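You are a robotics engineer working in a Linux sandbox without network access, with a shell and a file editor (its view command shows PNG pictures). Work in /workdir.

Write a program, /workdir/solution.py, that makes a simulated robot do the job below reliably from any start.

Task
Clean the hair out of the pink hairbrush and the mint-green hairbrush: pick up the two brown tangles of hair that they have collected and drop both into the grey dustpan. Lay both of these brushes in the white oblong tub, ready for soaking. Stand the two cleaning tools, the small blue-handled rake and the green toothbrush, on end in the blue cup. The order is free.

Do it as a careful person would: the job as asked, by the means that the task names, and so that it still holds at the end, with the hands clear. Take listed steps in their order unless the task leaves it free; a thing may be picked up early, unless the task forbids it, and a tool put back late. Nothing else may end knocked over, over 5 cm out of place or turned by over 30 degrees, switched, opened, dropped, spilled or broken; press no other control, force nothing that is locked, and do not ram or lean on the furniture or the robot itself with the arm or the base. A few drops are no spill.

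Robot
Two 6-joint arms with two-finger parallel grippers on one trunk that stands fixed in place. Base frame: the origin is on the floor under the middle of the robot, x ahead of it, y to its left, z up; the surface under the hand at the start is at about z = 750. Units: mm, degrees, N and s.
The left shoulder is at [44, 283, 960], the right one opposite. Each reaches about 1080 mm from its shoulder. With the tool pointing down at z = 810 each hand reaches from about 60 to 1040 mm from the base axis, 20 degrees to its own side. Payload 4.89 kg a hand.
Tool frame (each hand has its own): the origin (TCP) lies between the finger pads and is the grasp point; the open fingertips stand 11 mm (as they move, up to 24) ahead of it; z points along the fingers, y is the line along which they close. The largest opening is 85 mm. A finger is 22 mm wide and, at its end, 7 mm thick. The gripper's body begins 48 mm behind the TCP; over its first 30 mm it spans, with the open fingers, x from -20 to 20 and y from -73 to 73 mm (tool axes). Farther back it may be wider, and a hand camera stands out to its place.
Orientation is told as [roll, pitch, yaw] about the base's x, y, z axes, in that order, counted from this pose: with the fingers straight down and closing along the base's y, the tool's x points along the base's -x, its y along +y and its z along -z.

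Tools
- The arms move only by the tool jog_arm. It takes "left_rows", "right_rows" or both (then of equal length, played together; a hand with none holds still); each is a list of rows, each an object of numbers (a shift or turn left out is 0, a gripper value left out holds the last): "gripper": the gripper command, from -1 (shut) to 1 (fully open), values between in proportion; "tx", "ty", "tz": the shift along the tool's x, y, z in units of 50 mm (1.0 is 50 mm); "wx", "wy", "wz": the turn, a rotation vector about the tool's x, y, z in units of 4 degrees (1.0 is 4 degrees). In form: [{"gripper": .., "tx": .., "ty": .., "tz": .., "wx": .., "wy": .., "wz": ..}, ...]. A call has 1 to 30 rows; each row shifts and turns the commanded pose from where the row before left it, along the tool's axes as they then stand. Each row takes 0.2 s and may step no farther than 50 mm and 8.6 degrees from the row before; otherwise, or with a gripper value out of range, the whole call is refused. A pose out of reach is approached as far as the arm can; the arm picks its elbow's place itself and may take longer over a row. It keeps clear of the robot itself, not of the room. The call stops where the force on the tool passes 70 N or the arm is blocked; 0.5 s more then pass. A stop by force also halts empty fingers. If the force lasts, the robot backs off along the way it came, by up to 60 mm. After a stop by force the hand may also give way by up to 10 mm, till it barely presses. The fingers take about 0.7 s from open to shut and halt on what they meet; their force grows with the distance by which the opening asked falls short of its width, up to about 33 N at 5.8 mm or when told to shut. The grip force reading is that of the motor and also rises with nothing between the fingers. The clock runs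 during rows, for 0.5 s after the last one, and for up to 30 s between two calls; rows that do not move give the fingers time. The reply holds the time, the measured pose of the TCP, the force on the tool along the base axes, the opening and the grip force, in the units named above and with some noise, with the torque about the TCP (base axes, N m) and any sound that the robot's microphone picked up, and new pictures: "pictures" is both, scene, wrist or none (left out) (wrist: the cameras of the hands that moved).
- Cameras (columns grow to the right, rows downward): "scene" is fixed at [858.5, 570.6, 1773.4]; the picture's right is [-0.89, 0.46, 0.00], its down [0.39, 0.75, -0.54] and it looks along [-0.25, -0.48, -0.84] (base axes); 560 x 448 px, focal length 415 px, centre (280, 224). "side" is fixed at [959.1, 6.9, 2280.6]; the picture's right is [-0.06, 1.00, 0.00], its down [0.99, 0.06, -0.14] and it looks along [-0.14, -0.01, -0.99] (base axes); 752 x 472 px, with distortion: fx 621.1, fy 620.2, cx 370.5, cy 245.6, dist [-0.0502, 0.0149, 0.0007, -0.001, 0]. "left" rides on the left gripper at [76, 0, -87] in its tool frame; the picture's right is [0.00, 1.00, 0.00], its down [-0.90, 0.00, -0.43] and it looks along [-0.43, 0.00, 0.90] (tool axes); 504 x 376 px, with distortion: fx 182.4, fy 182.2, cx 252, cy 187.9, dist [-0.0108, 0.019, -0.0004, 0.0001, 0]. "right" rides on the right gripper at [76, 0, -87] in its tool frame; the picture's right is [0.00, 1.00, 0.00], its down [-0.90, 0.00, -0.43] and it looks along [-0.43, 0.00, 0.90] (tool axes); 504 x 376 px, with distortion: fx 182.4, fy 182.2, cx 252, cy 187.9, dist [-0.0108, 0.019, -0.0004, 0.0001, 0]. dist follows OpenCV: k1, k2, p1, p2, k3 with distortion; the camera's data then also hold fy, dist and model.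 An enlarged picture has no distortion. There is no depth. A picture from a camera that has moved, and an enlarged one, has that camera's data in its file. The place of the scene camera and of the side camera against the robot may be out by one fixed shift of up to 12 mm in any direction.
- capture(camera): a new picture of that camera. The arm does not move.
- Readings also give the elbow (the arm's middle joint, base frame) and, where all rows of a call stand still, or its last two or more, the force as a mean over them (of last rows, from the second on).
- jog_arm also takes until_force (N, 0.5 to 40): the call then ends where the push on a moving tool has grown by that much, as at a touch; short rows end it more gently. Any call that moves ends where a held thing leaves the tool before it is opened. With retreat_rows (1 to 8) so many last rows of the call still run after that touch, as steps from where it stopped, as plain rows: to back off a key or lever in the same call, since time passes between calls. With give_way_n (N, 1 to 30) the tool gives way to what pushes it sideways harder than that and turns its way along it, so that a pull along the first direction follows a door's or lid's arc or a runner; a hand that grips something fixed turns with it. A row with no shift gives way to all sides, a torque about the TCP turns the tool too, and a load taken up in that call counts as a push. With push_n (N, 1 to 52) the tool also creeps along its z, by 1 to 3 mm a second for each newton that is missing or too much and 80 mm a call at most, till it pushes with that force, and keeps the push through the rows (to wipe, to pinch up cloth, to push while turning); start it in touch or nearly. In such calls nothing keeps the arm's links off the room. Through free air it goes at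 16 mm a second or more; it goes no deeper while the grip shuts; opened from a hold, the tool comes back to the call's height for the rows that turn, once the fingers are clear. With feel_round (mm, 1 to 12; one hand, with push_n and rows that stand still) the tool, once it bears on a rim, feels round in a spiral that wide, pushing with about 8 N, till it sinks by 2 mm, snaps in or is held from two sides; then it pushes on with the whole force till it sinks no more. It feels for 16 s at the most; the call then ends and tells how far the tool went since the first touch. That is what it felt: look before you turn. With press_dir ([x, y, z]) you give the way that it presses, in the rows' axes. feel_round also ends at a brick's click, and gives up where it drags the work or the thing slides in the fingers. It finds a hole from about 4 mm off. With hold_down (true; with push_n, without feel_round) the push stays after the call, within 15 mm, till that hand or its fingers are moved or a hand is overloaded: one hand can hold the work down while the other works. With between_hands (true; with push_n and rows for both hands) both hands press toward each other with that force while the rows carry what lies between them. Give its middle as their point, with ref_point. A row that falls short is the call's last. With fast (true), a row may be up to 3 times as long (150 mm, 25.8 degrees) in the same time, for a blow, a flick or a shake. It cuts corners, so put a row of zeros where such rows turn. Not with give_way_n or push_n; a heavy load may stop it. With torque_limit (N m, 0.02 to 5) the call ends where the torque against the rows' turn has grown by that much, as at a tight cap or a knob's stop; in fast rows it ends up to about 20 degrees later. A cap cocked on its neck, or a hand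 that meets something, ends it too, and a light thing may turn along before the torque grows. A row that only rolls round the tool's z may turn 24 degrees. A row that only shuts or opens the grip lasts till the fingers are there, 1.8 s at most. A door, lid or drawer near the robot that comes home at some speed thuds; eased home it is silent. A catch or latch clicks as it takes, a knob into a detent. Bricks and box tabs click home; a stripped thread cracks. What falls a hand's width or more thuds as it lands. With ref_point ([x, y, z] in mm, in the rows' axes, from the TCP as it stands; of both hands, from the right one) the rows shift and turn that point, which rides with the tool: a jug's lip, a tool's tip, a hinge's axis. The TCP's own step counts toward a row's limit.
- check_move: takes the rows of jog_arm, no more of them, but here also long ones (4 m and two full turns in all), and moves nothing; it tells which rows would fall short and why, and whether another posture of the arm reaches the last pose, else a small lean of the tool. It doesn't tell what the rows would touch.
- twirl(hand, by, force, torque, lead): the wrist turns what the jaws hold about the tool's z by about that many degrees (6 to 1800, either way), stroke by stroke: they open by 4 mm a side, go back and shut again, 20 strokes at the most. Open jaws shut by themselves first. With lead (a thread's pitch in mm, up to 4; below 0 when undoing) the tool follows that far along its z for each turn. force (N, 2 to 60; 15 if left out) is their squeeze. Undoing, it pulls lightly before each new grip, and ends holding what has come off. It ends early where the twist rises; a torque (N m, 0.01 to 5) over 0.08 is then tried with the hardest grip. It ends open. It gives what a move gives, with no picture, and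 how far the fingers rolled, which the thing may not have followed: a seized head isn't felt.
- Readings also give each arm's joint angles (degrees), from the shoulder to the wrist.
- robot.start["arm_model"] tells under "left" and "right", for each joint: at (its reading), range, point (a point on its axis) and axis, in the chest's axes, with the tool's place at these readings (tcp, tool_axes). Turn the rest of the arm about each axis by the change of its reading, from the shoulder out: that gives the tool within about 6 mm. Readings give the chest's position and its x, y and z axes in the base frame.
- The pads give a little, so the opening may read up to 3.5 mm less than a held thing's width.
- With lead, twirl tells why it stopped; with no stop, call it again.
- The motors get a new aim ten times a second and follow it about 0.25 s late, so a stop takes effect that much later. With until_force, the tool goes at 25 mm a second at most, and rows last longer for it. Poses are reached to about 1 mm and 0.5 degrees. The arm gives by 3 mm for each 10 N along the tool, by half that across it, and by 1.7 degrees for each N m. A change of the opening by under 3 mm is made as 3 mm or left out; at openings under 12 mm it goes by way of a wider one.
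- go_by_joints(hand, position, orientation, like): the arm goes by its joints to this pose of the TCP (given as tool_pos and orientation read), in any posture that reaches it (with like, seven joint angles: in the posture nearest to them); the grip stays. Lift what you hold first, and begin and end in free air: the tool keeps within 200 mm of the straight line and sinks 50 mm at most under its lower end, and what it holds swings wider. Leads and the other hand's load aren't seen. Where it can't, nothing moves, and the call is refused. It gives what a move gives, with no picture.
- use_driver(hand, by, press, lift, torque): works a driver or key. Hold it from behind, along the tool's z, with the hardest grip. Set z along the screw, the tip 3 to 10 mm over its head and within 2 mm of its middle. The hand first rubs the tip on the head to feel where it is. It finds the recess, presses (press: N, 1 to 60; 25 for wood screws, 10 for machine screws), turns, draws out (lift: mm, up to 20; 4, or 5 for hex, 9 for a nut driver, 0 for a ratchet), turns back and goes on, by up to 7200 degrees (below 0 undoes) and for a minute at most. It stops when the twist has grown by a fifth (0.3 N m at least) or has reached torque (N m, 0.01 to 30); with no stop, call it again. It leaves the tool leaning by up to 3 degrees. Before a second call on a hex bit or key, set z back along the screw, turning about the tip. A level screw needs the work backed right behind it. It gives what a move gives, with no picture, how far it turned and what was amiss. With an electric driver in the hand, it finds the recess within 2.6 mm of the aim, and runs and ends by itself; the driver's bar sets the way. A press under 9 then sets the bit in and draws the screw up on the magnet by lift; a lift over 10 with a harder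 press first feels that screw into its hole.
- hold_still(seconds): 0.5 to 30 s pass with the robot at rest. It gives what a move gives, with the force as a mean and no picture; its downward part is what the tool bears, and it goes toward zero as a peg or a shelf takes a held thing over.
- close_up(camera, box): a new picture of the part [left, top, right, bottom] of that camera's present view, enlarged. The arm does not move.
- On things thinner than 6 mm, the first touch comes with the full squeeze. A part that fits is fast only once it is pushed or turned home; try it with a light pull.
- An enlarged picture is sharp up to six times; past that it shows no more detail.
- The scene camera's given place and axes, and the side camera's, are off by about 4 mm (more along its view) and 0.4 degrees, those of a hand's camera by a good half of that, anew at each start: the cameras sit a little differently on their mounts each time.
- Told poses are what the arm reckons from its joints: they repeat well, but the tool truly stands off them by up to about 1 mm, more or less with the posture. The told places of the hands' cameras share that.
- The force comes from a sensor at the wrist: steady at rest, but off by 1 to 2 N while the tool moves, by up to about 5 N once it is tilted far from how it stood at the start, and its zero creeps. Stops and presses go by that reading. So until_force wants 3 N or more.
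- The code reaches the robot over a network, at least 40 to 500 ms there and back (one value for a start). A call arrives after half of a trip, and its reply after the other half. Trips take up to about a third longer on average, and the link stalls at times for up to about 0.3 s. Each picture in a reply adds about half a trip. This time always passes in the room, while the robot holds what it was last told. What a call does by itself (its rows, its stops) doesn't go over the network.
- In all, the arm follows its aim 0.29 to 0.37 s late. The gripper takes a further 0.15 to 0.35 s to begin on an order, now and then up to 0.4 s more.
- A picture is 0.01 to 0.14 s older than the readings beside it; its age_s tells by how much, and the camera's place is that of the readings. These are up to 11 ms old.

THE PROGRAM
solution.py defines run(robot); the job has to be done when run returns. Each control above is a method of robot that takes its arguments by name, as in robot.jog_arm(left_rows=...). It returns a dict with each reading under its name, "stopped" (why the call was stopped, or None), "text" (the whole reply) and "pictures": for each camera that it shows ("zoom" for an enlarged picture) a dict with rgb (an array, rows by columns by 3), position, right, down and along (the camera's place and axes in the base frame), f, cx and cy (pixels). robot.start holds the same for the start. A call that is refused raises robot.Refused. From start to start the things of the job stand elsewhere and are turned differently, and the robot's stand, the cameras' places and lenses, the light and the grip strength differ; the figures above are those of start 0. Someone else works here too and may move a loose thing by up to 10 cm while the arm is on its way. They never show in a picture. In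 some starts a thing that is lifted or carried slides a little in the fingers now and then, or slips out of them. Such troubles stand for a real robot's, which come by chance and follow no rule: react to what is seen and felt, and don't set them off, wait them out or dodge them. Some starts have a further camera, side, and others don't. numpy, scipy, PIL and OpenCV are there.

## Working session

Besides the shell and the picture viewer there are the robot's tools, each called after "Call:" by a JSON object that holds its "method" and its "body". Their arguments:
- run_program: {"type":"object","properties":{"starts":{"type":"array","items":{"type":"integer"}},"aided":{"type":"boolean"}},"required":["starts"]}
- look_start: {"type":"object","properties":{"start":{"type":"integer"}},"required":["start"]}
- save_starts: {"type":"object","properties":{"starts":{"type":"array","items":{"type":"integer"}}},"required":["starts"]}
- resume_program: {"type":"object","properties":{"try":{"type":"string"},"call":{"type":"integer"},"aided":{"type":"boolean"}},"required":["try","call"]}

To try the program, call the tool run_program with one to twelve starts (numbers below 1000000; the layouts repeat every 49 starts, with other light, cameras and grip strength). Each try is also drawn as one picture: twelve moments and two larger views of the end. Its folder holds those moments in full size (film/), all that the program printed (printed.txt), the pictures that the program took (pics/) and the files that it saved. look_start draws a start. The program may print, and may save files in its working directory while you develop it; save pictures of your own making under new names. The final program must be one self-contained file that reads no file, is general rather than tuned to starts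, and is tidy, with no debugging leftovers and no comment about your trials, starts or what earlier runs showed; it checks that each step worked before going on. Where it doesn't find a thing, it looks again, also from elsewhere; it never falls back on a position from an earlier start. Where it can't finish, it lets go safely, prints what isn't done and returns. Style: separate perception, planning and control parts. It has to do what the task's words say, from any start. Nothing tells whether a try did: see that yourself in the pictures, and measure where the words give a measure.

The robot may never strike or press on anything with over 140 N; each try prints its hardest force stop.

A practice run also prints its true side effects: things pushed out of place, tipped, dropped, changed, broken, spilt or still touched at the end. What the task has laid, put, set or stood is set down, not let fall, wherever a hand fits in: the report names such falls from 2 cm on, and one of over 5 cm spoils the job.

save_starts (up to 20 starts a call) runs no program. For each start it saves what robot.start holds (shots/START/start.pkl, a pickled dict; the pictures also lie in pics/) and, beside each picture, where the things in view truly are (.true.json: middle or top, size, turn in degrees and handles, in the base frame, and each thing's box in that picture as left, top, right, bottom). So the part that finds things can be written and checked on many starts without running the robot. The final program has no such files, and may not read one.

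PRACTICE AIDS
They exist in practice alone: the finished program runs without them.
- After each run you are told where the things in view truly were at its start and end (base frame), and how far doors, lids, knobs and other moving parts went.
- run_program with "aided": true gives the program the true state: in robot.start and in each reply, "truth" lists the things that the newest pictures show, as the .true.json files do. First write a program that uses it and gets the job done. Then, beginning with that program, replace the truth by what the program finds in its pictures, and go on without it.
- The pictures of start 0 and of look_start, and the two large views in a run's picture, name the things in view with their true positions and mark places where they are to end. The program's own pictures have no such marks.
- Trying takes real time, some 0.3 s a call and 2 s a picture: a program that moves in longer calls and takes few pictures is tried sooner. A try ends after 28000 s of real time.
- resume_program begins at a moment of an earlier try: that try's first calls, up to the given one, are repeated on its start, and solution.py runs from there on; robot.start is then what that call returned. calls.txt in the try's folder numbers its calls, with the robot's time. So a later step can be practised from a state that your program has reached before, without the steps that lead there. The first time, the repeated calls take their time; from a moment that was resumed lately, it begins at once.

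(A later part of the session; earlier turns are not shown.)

```bash
cd /workdir && sed -n 1,400p src/b_perception.py
```

```text
# =============================================================================
# Perception
# =============================================================================

class View:
    """One picture, as per-pixel evidence of colours and edges, with its camera's geometry."""

    def __init__(self, picture, tool=None, opening=None):
        self.position = np.array(picture["position"], float)
        self.axes = np.array([picture["right"], picture["down"], picture["along"]], float)
        self.focal = np.array([picture["f"], picture.get("fy", picture["f"])], float)
        self.centre = np.array([picture["cx"], picture["cy"]], float) - 0.5
        self.distortion = np.array(picture.get("dist", np.zeros(5)), float)
        rgb = np.asarray(picture["rgb"], np.float32)
        self.rays = self._rays(*rgb.shape[:2])
        seen = self._clear_of_fingers(rgb.shape[:2], tool, opening)
        evidence = {**self._colours(rgb, seen > 0), **self._edges(rgb), "seen": seen}
        self.maps = {name: (value * seen).astype(np.float32) for name, value in evidence.items()}

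    def _rays(self, rows, columns):
        pixels = np.dstack(np.meshgrid(np.arange(columns), np.arange(rows)))
        bent = (pixels - self.centre) / self.focal
        radii = np.linspace(1e-6, 2.0, 400)
        scales = self._swell(radii ** 2)
        straight = bent / np.interp(np.linalg.norm(bent, axis=2), radii * scales, scales)[..., None]
        return (straight @ self.axes[:2] + self.axes[2]).astype(np.float32)

    def _swell(self, square):
        k1, k2, _, _, k3 = self.distortion
        return 1 + square * (k1 + square * (k2 + square * k3))

    def _clear_of_fingers(self, shape, tool, opening):
        seen = np.ones(shape, np.float32)
        if tool is not None:
            spheres = gripper_spheres(opening)
            shell = unit(lattice(*[(-1, 0, 1)] * 3))
            for centre, radius in zip(carry(tool, spheres[:, :3]), spheres[:, 3]):
                cv2.fillConvexPoly(seen, self._silhouette(centre + shell * (radius + 2.5)), 0)
        return seen

    @staticmethod
    def _colours(rgb, seen):
        """Soft colour classes from red and blue against green, with the colour cast taken out."""
        smooth = cv2.GaussianBlur(rgb, (0, 0), 1.0)
        lit = smooth[seen & (smooth[..., 1] >= np.percentile(smooth[..., 1][seen], 35))] + 1
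        level = np.log(smooth / np.median(lit / lit[:, 1:2], axis=0) + 4)
        red, blue = level[..., 0] - level[..., 1], level[..., 2] - level[..., 1]
        brightness = smooth[..., 1] / np.median(lit[:, 1])
        pale = ramp(brightness, 0.25, 0.45)
        return {
            "pink": ramp(red, 0.05, 0.12) * ramp(blue, 0.08, 0.03) * ramp(blue, -0.20, -0.12) * pale,
            "mint": ramp(red, -0.025, -0.06) * ramp(red, -0.22, -0.15) * ramp(np.abs(blue), 0.11, 0.06) * pale,
            "green": ramp(np.maximum(red, blue), -0.08, -0.28),
            "steel": ramp(red, -0.10, -0.32) * ramp(blue, 0.02, 0.08) * ramp(red + blue, 0.0, -0.06),
            "navy": ramp(blue, 0.12, 0.35) * ramp(red, 0.08, 0.02) * ramp(red + blue, -0.06, 0.02),
            "brown": (ramp(red - blue, 0.14, 0.30) * ramp(blue + 0.55 * red, 0.0, -0.05)
                      * ramp(blue + 2.5 * red, -0.05, 0.03)),
            "white": ramp(np.maximum(np.abs(red), np.abs(blue)), 0.18, 0.12) * ramp(brightness, 0.2, 0.3),
            "light": ramp(level[..., 1] - cv2.blur(level[..., 1], (81, 81)), -0.3, 0.1),
        }

    def _edges(self, rgb):
        """Edge strength times the cosine and sine of twice the edge normal's heading."""
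        grey = np.log(cv2.GaussianBlur(rgb.mean(axis=2), (0, 0), 0.7) + 25)
        down, right = np.gradient(grey)
        strength = right ** 2 + down ** 2
        strength /= strength + 0.022 ** 2
        plane = np.cross(self.rays, right[..., None] * self.axes[1] - down[..., None] * self.axes[0])
        heading = 2 * np.arctan2(plane[..., 1], plane[..., 0])
        maps = {"cos": strength * np.cos(heading), "sin": strength * np.sin(heading), "rough": strength}
        return {name: cv2.GaussianBlur(value, (0, 0), 1.0) for name, value in maps.items()}

    def without(self, name, pose):
        """This view less the part that a rod at this pose hides."""
        clear = np.ones(self.rays.shape[:2], np.float32)
        for x0, x1, y0, y1, top in BOXES[name]:
            corners = carry(pose, lattice((x0 - 3, x1 + 3), (y0 - 2, y1 + 2), (0, top)))
            cv2.fillConvexPoly(clear, self._silhouette(corners), 0)
        view = copy.copy(self)
        view.maps = {evidence: value * clear for evidence, value in self.maps.items()}
        return view

    def _silhouette(self, points):
        return cv2.convexHull(self.project(points).clip(-5000, 5000).astype(np.int32))

    def project(self, points):
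        local = (points - self.position) @ self.axes.T
        straight = (local[..., :2] / np.maximum(local[..., 2:], 1.0)).clip(-3, 3)
        bent = straight * self._swell(np.sum(straight ** 2, axis=-1, keepdims=True))
        return (bent * self.focal + self.centre).astype(np.float32)

    def sample(self, name, pixels):
        return cv2.remap(self.maps[name], pixels, None, cv2.INTER_LINEAR)

    def miss(self, rays, point):
        """By how much rays from the camera pass a point."""
        return np.linalg.norm(np.cross(unit(rays), point - self.position), axis=-1)

    def on_level(self, rays, z):
        """Where rays from the camera meet the level plane at this height."""
        return self.position + rays * (z - self.position[2]) / np.minimum(rays[..., 2:], -1e-3)


Cue = namedtuple("Cue", "evidence points weight tangents", defaults=[None])
Fit = namedtuple("Fit", "pose score")


def trace(corners, spacing):
    """Evenly spaced points along a line of (x, y, z) corners, with its direction at each."""
    corners = np.array(corners, float)
    length = np.r_[0, np.cumsum(np.linalg.norm(np.diff(corners, axis=0), axis=1))]
    stations = np.linspace(0, length[-1], max(2, int(length[-1] / spacing)) + 1)
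    ends = np.column_stack([np.interp(stations, length, column) for column in corners.T])
    return (ends[1:] + ends[:-1]) / 2, unit(np.diff(ends, axis=0))


def outline(profile, z):
    """The closed outline of a part that is given as (x, half width) pairs."""
    side = [(x, half, z) for x, half in profile]
    return side + [(x, -half, z) for x, half in reversed(profile)] + side[:1]


def ring(radius, z):
    angles = np.linspace(2 * np.pi, 0, 25)
    return np.column_stack([radius * np.cos(angles), radius * np.sin(angles), np.full(25, z)])


def edge(corners, weight, spacing=8):
    points, tangents = trace(corners, spacing)
    return [Cue("edge", points, weight, tangents)]


def edge_pair(corners, weight, spacing=8):
    return edge(corners, weight, spacing) + edge(np.multiply(corners, (1, -1, 1)), weight, spacing)


def patch(colour, corners, weight, spacing=6):
    """The colour is to be found just inside the outline, and not outside it."""
    points, tangents = trace(corners, spacing)
    outward = np.resize([1.5, 4.0], len(points))[:, None] * np.cross(UP, tangents)
    return [Cue(colour, points - outward, weight), Cue(colour, points + outward, -weight)]


def band(colour, first, last, z):
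    """Along a rod's top, the colour begins and ends at these places."""
    depths = np.array([0.5, 1.5, 3, 5, 7])
    return [Cue(colour, lattice(np.r_[first + side * depths, last - side * depths], (-1, 1), [z]), 0.6 * side)
            for side in (1, -1)]


def brush_cues(colour):
    handle = outline([(-112, 5), (-108, 12), (-100, 16), (-85, 17.5), (-68, 17), (-50, 15), (-30, 12)], 7)
    neck = [(-30, 12, 7), (-10, 10.5, 7), (1, 10.5, 7), (8, 12, 7), (21, 17, 7)]
    head = range(48, 105, 8)
    return (patch(colour, handle, 0.4, 7) + edge(handle, 0.25, 10) + edge_pair(neck, 0.05)
            + [Cue(colour, lattice((-36, -33, 3, 6, 14), (-4, 4), [12]), 0.25),
               Cue(colour, lattice((-29, -26, -15, -4, -1), (-4, 4), [12]), -0.25),
               Cue(colour, lattice(head, (-10, 0, 10), [13]), 0.15),
               Cue(colour, np.vstack([lattice(head, (-29, 29), [13]), lattice([118], range(-9, 10, 3), [9])]), -0.15),
               Cue("rough", lattice(range(35, 110, 18), (-14, 14), [18]), 0.1)])


def toothbrush_cues():
    handle = outline([(0, 5.5), (20, 7), (45, 7.5), (71, 7)], 6)
    neck = [(0, 5.5, 4), (-52, 3.3, 3), (-64, 6.5, 3), (-92, 6.5, 3)]
    butt = [(70, 7, 5), (90, 6, 4), (95, 0, 4), (90, -6, 4), (70, -7, 5)]
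    return patch("green", handle, 0.7, 3) + edge_pair(neck, 0.15) + edge(butt, 0.1)


def rake_cues():
    tines = [edge([(22, 7 * side, 8), (52, 15 * side, 9)], 0.04) for side in (-1, -0.5, 0, 0.5, 1)]
    return sum(tines, patch("steel", outline([(-61, 9), (19, 9)], 7), 1.0, 3))


def tub_cues():
    rim = [(-133, 54), (-131, 63), (-122, 72), (-113, 74), (113, 74), (122, 72), (131, 63), (133, 54)]
    return edge(outline(rim, TUB_HEIGHT), 1.4, 10)


def dustpan_cues():
    wall = [(-38, 120, 52), (40, 120, 42), (165, 120, 6)]
    grip = [(-160, 11, 54), (-45, 10, 48)]
    return (edge([(128, -118, 3), (128, 118, 3)], 0.3, 14) + edge([(172, -118, 0), (172, 118, 0)], 0.2, 14)
            + edge([(-40, -118, 52), (-40, 118, 52)], 0.25, 14)
            + edge_pair(wall, 0.12, 14) + edge_pair(grip, 0.12, 14)
            + [Cue("edge", lattice([-32], range(-100, 101, 20), [50]), 0.2, np.tile([0.0, 1.0, 0.0], (11, 1))),
               Cue("light", lattice([115], range(-90, 91, 30), [3]), 0.2),
               Cue("light", lattice([150], range(-90, 91, 30), [3]), -0.2)])


def cup_cues():
    return (edge(ring(36, CUP_HEIGHT), 0.2)
            + [Cue("navy", ring(radius, z)[1:], weight)
               for radius, z, weight in ((35.5, CUP_HEIGHT, 0.35), (32, CUP_HEIGHT, 0.2), (31, 50, 0.15), (26.5, 2, 0.3))])


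MODELS = {PINK: brush_cues("pink"), MINT: brush_cues("mint"), TOOTHBRUSH: toothbrush_cues(), RAKE: rake_cues(),
          TUB: tub_cues(), DUSTPAN: dustpan_cues(), CUP: cup_cues()}
BANDS = {PINK: band("pink", -110, -30, 12), MINT: band("mint", -110, -31, 12),
         TOOTHBRUSH: band("green", -0.5, 69.5, 8), RAKE: band("steel", -59.5, 17.5, 12)}
HEADINGS = {TUB: np.arange(0, 180, 3), DUSTPAN: np.arange(0, 360, 3), CUP: [0]}
WORK_AREA = (np.array([150.0, -600.0]), np.array([1250.0, 620.0]))


def match(views, cues, poses, least_seen=0.7):
    """How well the cues fit the pictures at each of the poses; about 1 for a clear fit."""
    found, seen = np.zeros(len(poses)), np.zeros(len(poses))
    for cue in cues:
        points = carry(poses, cue.points)
        value = looks = 0
        for view in views:
            pixels = view.project(points)
            looks = looks + view.sample("seen", pixels)
            if cue.evidence == "edge":
                normals = np.cross(points - view.position, cue.tangents @ np.swapaxes(poses[:, :3, :3], 1, 2))
                heading = 2 * np.arctan2(normals[..., 1], normals[..., 0])
                value = value + np.cos(heading) * view.sample("cos", pixels) + np.sin(heading) * view.sample("sin", pixels)
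            else:
                value = value + view.sample(cue.evidence, pixels)
        found += cue.weight * np.mean(value / np.maximum(looks, 1), axis=1)
        seen += abs(cue.weight) * np.mean(np.minimum(looks, 1), axis=1)
    return found / np.maximum(seen / sum(abs(cue.weight) for cue in cues), least_seen)


def mosaic(views, name, low, high, z, step):
    """One kind of evidence on a level grid, averaged over the views; indexed by x, then y."""
    xs, ys = np.meshgrid(np.arange(low[0], high[0], step), np.arange(low[1], high[1], step), indexing="ij")
    points = np.dstack([xs, ys, np.full(xs.shape, z)])
    value = looks = 0
    for view in views:
        pixels = view.project(points)
        value, looks = value + view.sample(name, pixels), looks + view.sample("seen", pixels)
    return value / np.maximum(looks, 1)


def sweep(views, name, low, high, rests, count=4, step=4.0, border=55):
    """The most promising poses of a thing, resting in one of the given ways, in a rectangle of the table."""
    layers = {}

    def layer(evidence, z):
        key = evidence, 8 * round(z / 8)
        if key not in layers:
            grid = mosaic(views, evidence, low - border * step, high + border * step, TABLE + key[1], step)
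            layers[key] = cv2.GaussianBlur(grid, (0, 0), 0.7)
        return layers[key]

    size = np.array(layer("seen", 0).shape) - 2 * border
    peaks = []
    for yaw, rest in itertools.product(HEADINGS.get(name, range(0, 360, 5)), rests):
        total = np.zeros(size, np.float32)
        for cue in MODELS[name]:
            points = carry(turn("z", yaw) @ rest, cue.points)
            weights = {cue.evidence: np.ones(len(points))}
            if cue.evidence == "edge":
                heading = 2 * (np.arctan2(cue.tangents[:, 1], cue.tangents[:, 0]) + np.radians(yaw + 90))
                weights = {"cos": np.cos(heading), "sin": np.sin(heading)}
            cells = np.round(points[:, :2] / step).astype(int) + border
            for evidence, shares in weights.items():
                for (i, j), z, share in zip(cells, points[:, 2], shares * cue.weight / len(points)):
                    cv2.scaleAdd(layer(evidence, z)[i:i + size[0], j:j + size[1]], share, total, total)
        cell = np.unravel_index(np.argmax(total), total.shape)
        peaks.append((total[cell], flat(*(low + step * np.array(cell)), yaw) @ rest))
    chosen = []
    for _, pose in sorted(peaks, key=lambda peak: -peak[0]):
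        if all(gap(pose, other) > 25 or twist(pose, other) > 25 for other in chosen):
            chosen.append(pose)
    return chosen[:count]


def climb(score, steps, rounds=10):
    """The small change, with its score, that a pattern search from zero finds best."""
    pattern = lattice(*[(0, -1, 1, -2, 2) if len(steps) <= 3 else (0, -2, 2)] * len(steps)) * steps
    best = np.zeros(len(steps))
    for _ in range(rounds):
        scores = score(best + pattern)
        best = best + pattern[np.argmax(scores)]
        pattern = pattern * 0.8
    return best, scores.max()


def nudged(pose, x, y, yaw, rise=0.0, pitch=0.0):
    """A pose shifted along the base's axes, turned about the vertical and tipped lengthwise."""
    origin = pose[:3, 3]
    return flat(origin[0] + x, origin[1] + y, yaw, origin[2] + rise) @ shift(-origin) @ pose @ turn("y", pitch)


def settle(views, name, pose, least_seen, steps=(1.5, 1.5, 1.2)):
    """The pose near this one that fits best, and its score."""
    change, score = climb(lambda changes: match(views, MODELS[name], nudged(pose, *changes.T), least_seen), steps)
    return Fit(nudged(pose, *change), score)


def best_of(fits):
    return max(fits, key=lambda fit: fit.score)


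def locate(views, name, near=None, radius=140.0):
    """The best fit of a thing that rests level, anywhere or near the pose that it is thought to have."""
    if near is None:
        return best_of(settle(views, name, pose, 0.7) for pose in sweep(views, name, *WORK_AREA, [np.eye(4)]))
    poses = sweep(views, name, near[:2, 3] - radius, near[:2, 3] + radius, [np.eye(4)], count=7)
    unmoved, *others = (settle(views, name, pose, 0.45) for pose in [near] + poses)
    return best_of(others) if best_of(others).score > unmoved.score + 0.08 else unmoved


def locate_propped(views, name, point, radius=200.0):
    """The best fit, in views from several sides, of a rod that may lean on or lie across another thing."""
    pitches = np.arange(-64, 65, 8)
    rests = list(moved(turn("y", pitches), ROD[name].half_length * np.abs(np.sin(np.radians(pitches)))[:, None] * UP))
    rests += [shift(0, 0, height) @ turn("y", pitch) for height in (20, 38, 56, 74, 98) for pitch in (-8, 0, 8)]
    poses = sweep(views, name, point[:2] - radius, point[:2] + radius, rests, count=6)
    fit = best_of(settle(views, name, pose, 0.7, (2, 2, 1.5, 3, 2)) for pose in poses)
    return settle(views, name, fit.pose, 0.7, (1, 1, 1, 2, 1.5))


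def locate_counter(views):
    """The counter's frame: its origin is on the seam of the two tops, x points at the wall."""
    across = range(-300, 501, 40)
    cues = [Cue("light", lattice([15, 25], across, [0]), 0.5), Cue("light", lattice([-25, -35], across, [0]), -0.5)]
    for x, weight in ((0, 0.4), (COUNTER_BACK, 0.3), (COUNTER_FRONT, 0.2)):
        cues += edge([(x, -300, 0), (x, 500, 0)], weight, 25)
    poses = flat(*lattice(range(350, 950, 2), [0], range(-10, 11)).T)
    scores = match(views, cues, poses)
    return poses[np.argmax(scores)], scores.max()


def camera_error(picture, tool):
    """By how much, in tool axes, a hand's camera misplaces things, judged by its own open finger pads."""
    cues = (edge_pair([(11, 43, 5.5), (11, 43, -27), (11, 49, -27), (11, 49, 5.5)], 0.25, 3)
            + edge_pair([(11, 49, 7.5), (11, 43, 7.5)], 0.08, 2)
            + edge_pair([(11, 43, 8.5), (-11, 43, 8.5), (-11, 43, -27)], 0.17, 3))
    view = View(picture)

    def score(errors):
        return match([view], cues, tool @ flat(*errors.T[:2], np.zeros(len(errors)), errors[:, 2]))

    coarse = lattice(*[np.arange(-7.5, 8, 1.5)] * 3)
    start = coarse[np.argmax(score(coarse))]
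    change, best = climb(lambda changes: score(start + changes), (0.4, 0.4, 0.4))
    return start + change if best > 0.5 else np.zeros(3)


def slid_pose(view, name, tool, held):
    """The pose in the tool frame of a rod that has plainly slid or swung from where it was held, else None."""
    pivot = shift(0, 0, fingertip(20) - ROD[name].height)

    def slid(changes):
        along, swing, aside = changes.T
        return pivot @ turn("y", swing) @ inverse(pivot) @ held @ flat(along, aside, 0 * along, 0)

    def score(changes):
        doubt = np.abs(changes) @ (0.01, 0.003, 0.01)
        return match([view], MODELS[name] + BANDS[name], tool @ slid(changes), least_seen=1.0) - doubt

    coarse = lattice(range(-50, 51, 2), range(-60, 61, 3), [0])
    start = coarse[np.argmax(score(coarse))]
    change, best = climb(lambda changes: score(start + changes), (0.7, 1.0, 0.3))
    _, unmoved = climb(score, (0.2, 0.25, 0.3))
    return slid(start + change) if best > max(unmoved + 0.1, 0.9) else None


def hair_rays(view):
    """The mean ray of each brown patch in a picture that has a tangle's size."""
    brown = view.maps["brown"]
    depth = (view.position[2] - TABLE - 20) / np.maximum(-view.rays[..., 2], 1e-3)
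    area = brown * depth ** 2 / np.prod(view.focal) / np.linalg.norm(view.rays, axis=2)
    spread = 3.0 * view.focal[0] / (view.position[2] - TABLE)
    density = cv2.GaussianBlur(brown, (0, 0), spread)
    count, labels = cv2.connectedComponents((density > 0.25).astype(np.uint8))
    patches = (labels == label for label in range(1, count))
    return [np.average(view.rays[inside], axis=0, weights=area[inside])
            for inside in patches if 90 < area[inside].sum() < 2600 and density[inside].max() > 0.7]


def hair_at(view, point, radius):
    """Whether hair is seen that near to a point."""
    return view.maps["brown"][view.miss(view.rays, point) < radius].sum() > 4


def standing_pose(view, name, cup):
    """The pose of a tool that leans in the cup, or None where it is not seen there."""
    rim = spot(cup, 0, 0, CUP_HEIGHT)

    def in_mouth(rays):
        return np.linalg.norm(view.on_level(rays, rim[2]) - rim, axis=-1) < 29

    colour = view.maps["steel"] if name == RAKE else view.maps["green"] + view.maps["white"] * in_mouth(view.rays)
    colour = colour * (view.miss(view.rays, rim) < 52)
    colour[colour < 0.5] = 0
    if colour.sum() * ((rim - view.position) @ view.axes[2]) ** 2 / np.prod(view.focal) < 70:
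        return None
    sight = unit(np.tensordot(colour, view.rays, 2))
    rod = ROD[name]
    poses = (cup @ turn("z", np.arange(0, 360, 15)) @ shift(-17, 0, CUP_FLOOR) @ turn("y", 116)
             @ shift(-rod.half_length, 0, -rod.height))
    handle = carry(poses, lattice(range(-60, 19, 4) if name == RAKE else range(0, 70, 4), [0], [rod.height]))
    shown = (in_mouth(handle - view.position) | (handle[..., 2] > rim[2]))[..., None]
    return poses[np.argmax(unit(np.sum((handle - view.position) * shown, axis=1)) @ sight)]
```

```bash
cd /workdir && sed -n 400,543p src/b_perception.py
```

```text
Tangle = namedtuple("Tangle", "point support")
Perch = namedtuple("Perch", "height back front half_width")
PERCHES = {MINT: Perch(44, 5, 120, 32), PINK: Perch(30, 15, 120, 26),
           TUB: Perch(10, -125, 125, 65), DUSTPAN: Perch(10, -40, 172, 120)}


class Scene:
    """Where everything is believed to be."""

    LEAST_SCORE = {PINK: 0.45, MINT: 0.45, RAKE: 0.45, TOOTHBRUSH: 0.5, TUB: 0.6, DUSTPAN: 0.62, CUP: 0.7}

    def __init__(self):
        self.counter = None
        self.poses = {}
        self.standing = {}
        self.tangles = []

    def survey(self, views):
        """Find everything anew in pictures that cover the counter."""
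        counter, score = locate_counter(views)
        if score > 0.4 or self.counter is None:
            self.counter = counter
        self.poses, self.tangles = {}, []
        for name in VESSELS + RODS:
            self.find(views, name)
        self.find_tangles(views)

    def find(self, views, name, near=None):
        """Update one thing from pictures; tell whether it was seen."""
        pose, score = locate(views, name, near)
        as_expected = near is not None and gap(pose, near) < 12
        return self._accept(views, name, Fit(pose, score + 0.12 * as_expected))

    def find_anyhow(self, views, name, point):
        """Update one thing, however it lies, from views of a place from several sides."""
        fit = locate(views, name, flat(*point[:2]), radius=200)
        if name in RODS:
            propped = locate_propped(views, name, point)
            raised = carry(propped.pose, rod_ends(name))[:, 2].max() > TABLE + 10
            if raised and propped.score > fit.score + 0.05:
                fit = propped
        return self._accept(views, name, fit)

    def _accept(self, views, name, fit):
        if fit.score < self.LEAST_SCORE[name] or name in TOOLS and self._is_in_cup(views, name, fit.pose):
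            return False
        self.place(name, fit.pose)
        return True

    def place(self, name, pose):
        """Believe a thing to have this pose; the tangles on it go along."""
        motion = pose @ inverse(self.poses.get(name, pose))
        self.tangles = [Tangle(spot(motion, point) if support == name else point, support)
                        for point, support in self.tangles]
        self.poses[name] = pose
        self.standing.pop(name, None)

    def _is_in_cup(self, views, name, pose):
        """Whether a tool that seems to have this pose ends in the cup, or is only seen by way of its mouth."""
        if CUP not in self.poses:
            return False
        rim = spot(self.poses[CUP], 0, 0, CUP_HEIGHT)
        ends = carry(pose, rod_ends(name))
        if np.any((np.linalg.norm(ends[:, :2] - rim[:2], axis=1) < 27) & (ends[:, 2] < rim[2] - 20)):
            return True
        view = max(views, key=lambda each: match([each], MODELS[name], pose[None])[0])
        handle = spot(pose, MODELS[name][0].points.mean(axis=0))
        return handle[2] < TABLE + 20 and view.miss(handle - view.position, rim) < 40

    def find_standing(self, views):
        """Update which tools stand in the cup, from views into it."""
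        self.standing = {}
        for name, view in itertools.product(TOOLS, views):
            pose = None if name in self.poses else standing_pose(view, name, self.poses[CUP])
            if pose is not None:
                self.standing.setdefault(name, pose)

    def is_seen(self, view, name, pose, strictness):
        """Whether a thing fits this pose in a view that may show only a part of it."""
        return match([view], MODELS[name], pose[None], least_seen=0.3)[0] > strictness * self.LEAST_SCORE[name]

    def is_unmoved(self, view, name):
        pose, _ = locate([view], name, self.poses[name])
        return gap(pose, self.poses[name]) < (8 if name in RODS else 12) and self.is_seen(view, name, pose, 0.8)

    def find_tangles(self, views, near=None, radius=160.0):
        """Update the tangles, all of them or those round a point; return the ones seen."""
        def in_range(tangle):
            return near is None or np.linalg.norm(tangle.point[:2] - near[:2]) < radius

        sightings = [(view, unit(ray)) for view in views for ray in hair_rays(view)]
        found = []
        for view, ray in sorted(sightings, key=lambda sighting: sighting[1][2]):
            tangle = self._tangle_on(view, ray, [sighting for sighting in sightings if sighting[0] is not view])
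            if (in_range(tangle) and self.on_counter(tangle.point, 0)
                    and all(view.miss(ray, other.point) > 35 for other in found)):
                found.append(tangle)
        others = [tangle for tangle in self.tangles if not in_range(tangle)]
        self.tangles = sorted(others + found, key=lambda each: (each.support is None, abs(each.point[1])))[:TANGLES]
        return found

    def _tangle_on(self, view, ray, other_sightings):
        """The tangle seen along a ray: where other sightings or beliefs put it, else on the highest thing met."""
        def doubt(tangle):
            misses = [other.miss(other_ray, tangle.point) for other, other_ray in other_sightings]
            return min([12] + (misses or [np.linalg.norm(known.point - tangle.point) for known in self.tangles]))

        def is_over(name, point):
            x, y, _ = spot(inverse(self.poses[name]), point)
            return PERCHES[name].back < x < PERCHES[name].front and abs(y) < PERCHES[name].half_width

        known = [name for name in PERCHES if name in self.poses]
        candidates = [Tangle(view.on_level(ray, self.poses[name][2, 3] + PERCHES[name].height), name) for name in known]
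        candidates = [tangle for tangle in candidates if is_over(tangle.support, tangle.point)]
        on_table = view.on_level(ray, TABLE + 6)
        if not candidates or not any(is_over(name, on_table) for name in known):
            candidates.append(Tangle(on_table, None))
        return min(candidates, key=doubt)

    def on_counter(self, points, margin):
        local = (points - self.counter[:3, 3]) @ self.counter[:3, :3]
        return ((local[..., 0] > COUNTER_FRONT + margin) & (local[..., 0] < COUNTER_BACK - margin)
                & (np.abs(local[..., 1]) < 580 - margin))

    def within(self, vessel, points):
        """Whether all the points lie over the floor of the tub or of the dustpan."""
        if vessel not in self.poses:
            return False
        middle, half = {TUB: ((0, 0), (132, 73)), DUSTPAN: ((42, 0), (84, 122))}[vessel]
        return bool(np.all(np.abs(carry(inverse(self.poses[vessel]), points)[:, :2] - middle) < half))

    def loose_tangles(self):
        return [tangle for tangle in self.tangles if not self.within(DUSTPAN, [tangle.point])]

    def hair_on(self, name):
        return next((tangle for tangle in self.tangles if tangle.support == name), None)

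    def is_home(self, name):
        if name in TOOLS:
            return name in self.standing
        return name in self.poses and self.within(TUB, carry(self.poses[name], [(-108, 0, 0), (108, 0, 0)]))
```

```bash
cd /workdir && cat src/c_planning.py | sed -n 1,270p
```

```text
# =============================================================================
# Planning
# =============================================================================

Posture = namedtuple("Posture", "tool elbow wrist knuckle sideways strain")


class Arm:
    """Closed-form kinematics, elbow up. A state is the TCP's x, y, z and the wrist's pitch, roll and spin."""

    def __init__(self, model, chest):
        points, sideways = np.array(model["point"]), np.array(model["axis"][1])
        self.base = points[0] + chest
        self.upper = np.linalg.norm(np.cross(points[3] - points[1], sideways))
        self.fore = np.linalg.norm(np.cross(points[4] - points[3], sideways))
        self.link, self.hand = np.abs(np.array(model["axis"][5:]) @ (model["tcp"] - points[5]))
        self.offset = (points[5] - points[0]) @ sideways
        self.ranges = np.array(model["range"]) + (4, -4)

    def bearing(self, points, offset=0.0):
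        x, y = np.moveaxis(points[..., :2] - self.base[:2], -1, 0)
        return np.degrees(np.arctan2(y, x) - np.arcsin(np.clip(offset / np.hypot(x, y), -1, 1)))

    def state_of(self, tools):
        heading = self.bearing(tools[..., :3, 3] - self.hand * tools[..., :3, 2], self.offset)
        wrist = turn("z", -heading) @ tools @ DOWN
        angles = [np.arctan2(wrist[..., 0, 2], wrist[..., 2, 2]), np.arcsin(-wrist[..., 1, 2].clip(-1, 1)),
                  np.arctan2(wrist[..., 1, 0], wrist[..., 1, 1])]
        return np.concatenate([tools[..., :3, 3], np.degrees(np.stack(angles, axis=-1))], axis=-1)

    def posture(self, states, least_bend=12.0):
        """The tool's pose and the arm's joints for each state; the strain is infinite out of reach."""
        point, (pitch, roll, spin) = states[..., :3], np.moveaxis(states[..., 3:], -1, 0)
        heading = turn("z", self.bearing(point, self.offset + self.hand * np.sin(np.radians(roll))))
        link = heading @ turn("y", pitch)
        tool = moved(link @ turn("x", roll) @ turn("z", spin) @ DOWN, point)
        knuckle = point - self.hand * tool[..., :3, 2]
        ahead, sideways = heading[..., :3, 0], heading[..., :3, 1] * self.offset
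        wrist = knuckle - self.link * link[..., :3, 0] - sideways
        out, rise = np.sum((wrist - self.base) * ahead, axis=-1), wrist[..., 2] - self.base[2]
        cosine = (out ** 2 + rise ** 2 - self.upper ** 2 - self.fore ** 2) / (2 * self.upper * self.fore)
        bend = np.arccos(cosine.clip(-1, 1))
        lean = np.arctan2(out, rise) - np.arctan2(self.fore * np.sin(bend), self.upper + self.fore * np.cos(bend))
        elbow = self.base + self.upper * (np.sin(lean)[..., None] * ahead + np.cos(lean)[..., None] * UP)
        lean, bend = np.degrees(lean), np.degrees(bend)
        allowed = (bend > least_bend) & (bend < 150) & (np.abs(roll) < 72) & (out > 120)
        for joint, angle in ((1, lean), (4, lean + bend - pitch), (6, spin)):
            allowed &= (angle > self.ranges[joint, 0]) & (angle < self.ranges[joint, 1])
        strain = 12 * ramp(bend, 40, 12) + np.abs(spin) / 25 + np.abs(roll) / 15
        return Posture(tool, elbow, wrist, knuckle, sideways, np.where(allowed, strain, np.inf))

    def strain(self, tools):
        """The strain of each tool pose; infinite where the arm can't take it."""
        posture = self.posture(self.state_of(tools))
        return np.where(twist(posture.tool, tools) < 1, posture.strain, np.inf)

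    def link_spheres(self, posture):
        """Centres and radii of spheres that fill the arm from the shoulder to the last joint."""
        _, elbow, wrist, knuckle, sideways, _ = posture
        links = ((self.base + sideways, elbow + sideways, 8, 58), (elbow, wrist, 10, 44),
                 (wrist - 0.1 * sideways, wrist + sideways, 5, 42), (wrist + sideways, knuckle, 4, 48))
        centres = np.concatenate([np.linspace(a, b, count, axis=-2) for a, b, count, _ in links], axis=-2)
        return centres, np.concatenate([np.full(count, radius) for _, _, count, radius in links])

    def boxes(self, tool):
        """Boxes that hold the arm and its hand at this tool pose."""
        centres, radii = self.link_spheres(self.posture(self.state_of(tool)))
        links = [(shift(centre), np.full(3, radius)) for centre, radius in zip(centres[::2], radii[::2])]
        return links + boxes_at(tool @ shift(0, 0, -270), HAND_BOXES)


# The gripper's base, the wrist, the camera and the connector, as spheres in the tool frame.
HAND_BODY = np.array([(0, 0, z, 42) for z in range(-112, -270, -30)] + [(50, 0, -100, 12), (-52, 0, -140, 30)]
                     + [(x, y, z, 14) for x in (74, 92) for y in (-9, 9) for z in (-92, -110)], float)
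# The same parts, the jaws and the fingers, as boxes from 270 mm behind the TCP on.
HAND_BOXES = [(-42, 42, -42, 42, 200), (-82, 106, -28, 28, 192), (-20, 20, -70, 70, 245), (-11, 11, -35, 35, 294)]

FOOTPRINTS = {TUB: [(-135, 135, -76, 76, TUB_HEIGHT)], DUSTPAN: [(-43, 172, -123, 123, 55)]}
ROBOT_BOXES = [(-150, 170, -560, 560, 60), (-80, 60, -50, 50, 1200)]
PARKED = {"left": moved(DOWN, (400, 640, 1170)), "right": moved(DOWN, (400, -640, 1170))}
PARKED_BOXES = {"left": [(-50, 480, 480, 850, 750), (-50, 245, 230, 480, 750)],
                "right": [(-50, 480, -850, -480, 750), (-50, 245, -480, -230, 750)]}
SURVEY_POSES = {hand: [moved(turn("y", pitch) @ DOWN, (x, y, 1223)) for x, pitch in ((470, 1), (760, -14))]
                for hand, y in (("left", 300), ("right", -230))}
TANGLE_OPENING = 54.0
GRASP_SLACK = 22.0
FLOORS = {TUB: TUB_FLOOR, DUSTPAN: PAN_FLOOR}
CUP_BERTH = "the room that a tool in the cup may lean into"


def boxes_at(pose, boxes):
    """Boxes as pairs of the frame at their middle and their half sizes."""
    return [(pose @ shift((x0 + x1) / 2, (y0 + y1) / 2, top / 2), np.array([x1 - x0, y1 - y0, top]) / 2)
            for x0, x1, y0, y1, top in boxes]


def skin(name):
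    """Points spread over a rod's underside and top."""
    return np.vstack([lattice(np.linspace(x0, x1, int((x1 - x0) / 10) + 2), (y0, 0, y1), (2, top))
                      for x0, x1, y0, y1, top in BOXES[name]])


def distance_to(boxes, centres, radii=0.0, enough=40.0):
    """For each row of spheres, its least distance to the boxes, up to `enough`."""
    radii = np.broadcast_to(radii, centres.shape[:-1])
    least = np.full(radii.shape, enough)
    for pose, half in boxes:
        extent = np.abs(pose[:3, :3]) @ half + enough
        near = np.abs(centres[..., 0] - pose[0, 3]) - radii < extent[0]
        near &= np.abs(centres[..., 1] - pose[1, 3]) - radii < extent[1]
        if near.any():
            beyond = np.abs((centres[near] - pose[:3, 3]) @ pose[:3, :3]) - half
            distance = np.linalg.norm(np.maximum(beyond, 0), axis=1) + np.minimum(beyond.max(axis=1), 0)
            least[near] = np.minimum(least[near], distance - radii[near])
    return least.min(axis=-1)


def tips_at(orientations, points, opening):
    """Tool poses whose shut fingers reach down to the points, and no corner of the open ones lower."""
    lean_x, lean_y = orientations[..., 2, 0], orientations[..., 2, 1]
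    corner = -np.sign(lean_x) * 11 * ramp(np.abs(lean_x), 0.1, 0.7)
    tools = moved(orientations, points - fingertip(10) * orientations[..., :3, 2]
                  - corner[..., None] * orientations[..., :3, 0] * (1, 1, 0))
    return moved(tools, (11 * np.abs(lean_x) + (opening / 2 + 7) * np.abs(lean_y))[..., None] * UP)


def approach(tools, rise, back):
    """For each tool pose the way to it: a pose to look from, one close above it, and itself."""
    jaw = tools[..., :3, 1]
    above = moved(tools, rise * unit(UP - jaw * jaw[..., 2:]))
    return np.stack([moved(above, back * unit(UP - 2 * tools[..., :3, 2])), above, tools], axis=-3)


def rod_grasps(name, for_cup):
    """For each grip of a rod: the opening, tool poses in its frame with the fingertips down beside it, and costs."""
    rod = ROD[name]
    if for_cup:
        pitch, roll, spin = lattice((-28, -35, -45), [0], [180]).T
    else:
        pitch, roll, spin = lattice(range(-60, 61, 10), (0, -5, 5, -10, 10) if name in BRUSHES else [0], (0, 180)).T
    orientations = turn("x", roll) @ turn("y", pitch) @ turn("z", spin) @ DOWN
    handle_unseen = (spin == 180) == (name in BRUSHES)
    costs = 0.5 * np.abs(pitch) + 3 * np.abs(roll) + 8 * handle_unseen
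    for rank, (x, width) in enumerate([rod.standing_grip] if for_cup else rod.grips):
        tips = np.array([x, 0, 0.3 if name in BRUSHES else -0.7])
        yield width + GRASP_SLACK, tips_at(orientations, tips, width + GRASP_SLACK), costs + 15 * rank


Way = namedtuple("Way", "hand look above touch end opening cost")
Goal = namedtuple("Goal", "vessel poses costs rise back")
Load = namedtuple("Load", "name pose way")


class Planner:
    """Chooses hands, grasps, releases and paths that are in reach and keep clear of the scene."""

    def __init__(self, start, scene):
        self.arms = {hand: Arm(start["arm_model"][hand], start["chest position"]) for hand in HANDS}
        self.scene = scene
        self.failed_poses = {hand: [] for hand in HANDS}

    # ---- collisions

    def obstacles(self, hand, without=(), beside=()):
        """The boxes that a hand has to keep out of; `beside` are poses of the other hand, which else is parked."""
        scene, other = self.scene, other_hand(hand)
        boxes = boxes_at(flat(0, 0), ROBOT_BOXES + PARKED_BOXES[other])
        for tool in beside:
            boxes += self.arms[other].boxes(tool)
        if scene.counter is not None:
            boxes += boxes_at(scene.counter, [(COUNTER_BACK, COUNTER_BACK + 400, -2000, 2000, 2000)])
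        for name, pose in scene.poses.items():
            if name not in without:
                boxes += boxes_at(pose, BOXES[name])
        if CUP in scene.poses:
            for angle in range(45, 360, 45):
                boxes += boxes_at(scene.poses[CUP] @ turn("z", angle), BOXES[CUP])
            for name, pose in scene.standing.items():
                length = 2 * ROD[name].half_length
                if CUP_BERTH not in without:
                    boxes += boxes_at(scene.poses[CUP], [(*(0.45 * length * np.array([-1, 1, -1, 1])), length)])
                elif pose is not None:
                    boxes += boxes_at(pose, [(-length / 2, length / 2 - CUP_HEIGHT, -15, 15, 12)])
        if TANGLE not in without:
            for (x, y, z), _ in scene.tangles:
                boxes += boxes_at(flat(x, y), [(-16, 16, -16, 16, 1.5 * (z - TABLE))])
        return boxes

    def clearance(self, hand, posture, opening, boxes, load=None):
        """The room to spare round the arm, the hand and its load (points in the tool frame)."""
        fingers = gripper_spheres(opening)
        centres, radii = self.arms[hand].link_spheres(posture)
        centres = np.concatenate([centres, carry(posture.tool, HAND_BODY[:, :3])], axis=-2)
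        radii = np.concatenate([radii + 10, HAND_BODY[:, 3] + 8])
        room = np.minimum(distance_to(boxes, centres, radii), np.min(centres[..., 2] - radii, axis=-1) - TABLE - 12)
        room = np.minimum(room, distance_to(boxes, carry(posture.tool, fingers[:, :3]), fingers[:, 3] + 3))
        return room if load is None else np.minimum(room, distance_to(boxes, carry(posture.tool, load)))

    def _strain(self, hand, ways):
        arm = self.arms[hand]
        unbroken = np.ptp(arm.state_of(ways)[..., 5], axis=-1) < 90
        tried = sum(np.any((gap(ways, pose) < 25) & (twist(ways, pose) < 15), axis=-1)
                    for pose in self.failed_poses[hand])
        return np.where(unbroken, arm.strain(ways).max(axis=-1) + 25 * tried, np.inf)

    def _crowding(self, hand, ways, opening, boxes, load=None):
        arm = self.arms[hand]
        states = arm.state_of(ways)
        states = np.concatenate(list(np.linspace(states[:, :-1], states[:, 1:], 3, endpoint=False)) + [states[:, -1:]], 1)
        room = self.clearance(hand, arm.posture(states), opening, boxes, load).min(axis=-1)
        return np.where(room > 0, 12 * ramp(room, 8, 0), np.inf)

    def _best(self, hands, ways, costs, opening, without, load=None, beside=()):
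        """The cheapest of the ways that one of the hands can go, or None."""
        best = None
        for hand in hands:
            totals = costs + self._strain(hand, ways)
            order = np.argsort(totals)[:np.isfinite(totals).sum()]
            boxes = self.obstacles(hand, without, beside)
            for first in range(0, len(order), 24):
                batch = order[first:first + 24]
                if best and totals[batch[0]] >= best.cost - 4:
                    break
                checked = totals[batch] + self._crowding(hand, ways[batch], opening, boxes, load)
                if checked.min() < (best.cost if best else np.inf):
                    best = Way(hand, *ways[batch[np.argmin(checked)], [0, 1, 2, -1]], opening, checked.min())
        return best

    # ---- free moves

    def path(self, hand, start, end, opening, load, other_tool):
        """Tool poses from one free pose to another: the lowest roomy path, else the least tight one; or None."""
        arm, boxes = self.arms[hand], self.obstacles(hand, beside=[other_tool])
        ends = arm.state_of(np.array([start, end]))
        ends[:, 5] = ends[:, 5].clip(*(arm.ranges[6] * 0.999))
        spare = self.clearance(hand, arm.posture(ends), opening, boxes, load) - 2
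        inward = np.pad(unit(arm.base[:2] - ends[:, :2]), ((0, 0), (0, 4)))
        detours = lattice(range(0, 361, 30), (0, 40, 120, 240))
        best, best_slack = None, -np.inf
        for lift, draw in sorted(detours.tolist(), key=lambda detour: detour[0] + 1.5 * detour[1]):
            vias = ends + draw * inward * (np.linalg.norm(ends[:, :3] - arm.base, axis=1, keepdims=True) > 650)
            vias[:, 2] = np.maximum(vias[:, 2], ends[:, 2].min() + lift)
            states = np.vstack([self._line(a, b) for a, b in zip([ends[0], *vias], [*vias, ends[1]])] + [ends[1:]])
            posture = arm.posture(states, least_bend=5.0)
            if not np.isfinite(posture.strain).all():
                continue
            room = self.clearance(hand, posture, opening, boxes, load)
            wanted = np.minimum(spare[0] + 0.1 * gap(posture.tool, start), spare[1] + 0.1 * gap(posture.tool, end))
            slack = np.min(room - np.minimum(wanted, 22))
            if slack > best_slack + 1 and np.all(room > np.minimum(wanted, 0)):
                best, best_slack = posture.tool, slack
            if best_slack > 0:
                break
        return best

    @staticmethod
    def _line(a, b):
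        count = int(np.ceil(max(np.linalg.norm(b[:3] - a[:3]) / 15, np.linalg.norm(b[3:] - a[3:]) / 4)))
        return np.linspace(a, b, count, endpoint=False)

    def viewpoints(self, point, distance):
        """Ways of one hand, each a single pose, from which its camera sees a point from above and from two sides."""
        options = []
        for hand in HANDS:
            tilt, extra = lattice(range(0, 51, 10), (0, 70, 140)).T
            tools = turn("z", self.arms[hand].bearing(point)) @ turn("y", -tilt) @ DOWN
            tools = moved(tools, point - (distance + extra)[:, None] * tools[:, :3, 2])
            options.append([self._best([hand], approach(tools @ shift(*offset, 0), 0, 0), 0.5 * tilt + 0.1 * extra, OPEN, ())
                            for offset in ((-70, 0), (-20, 80), (-20, -80))])
```

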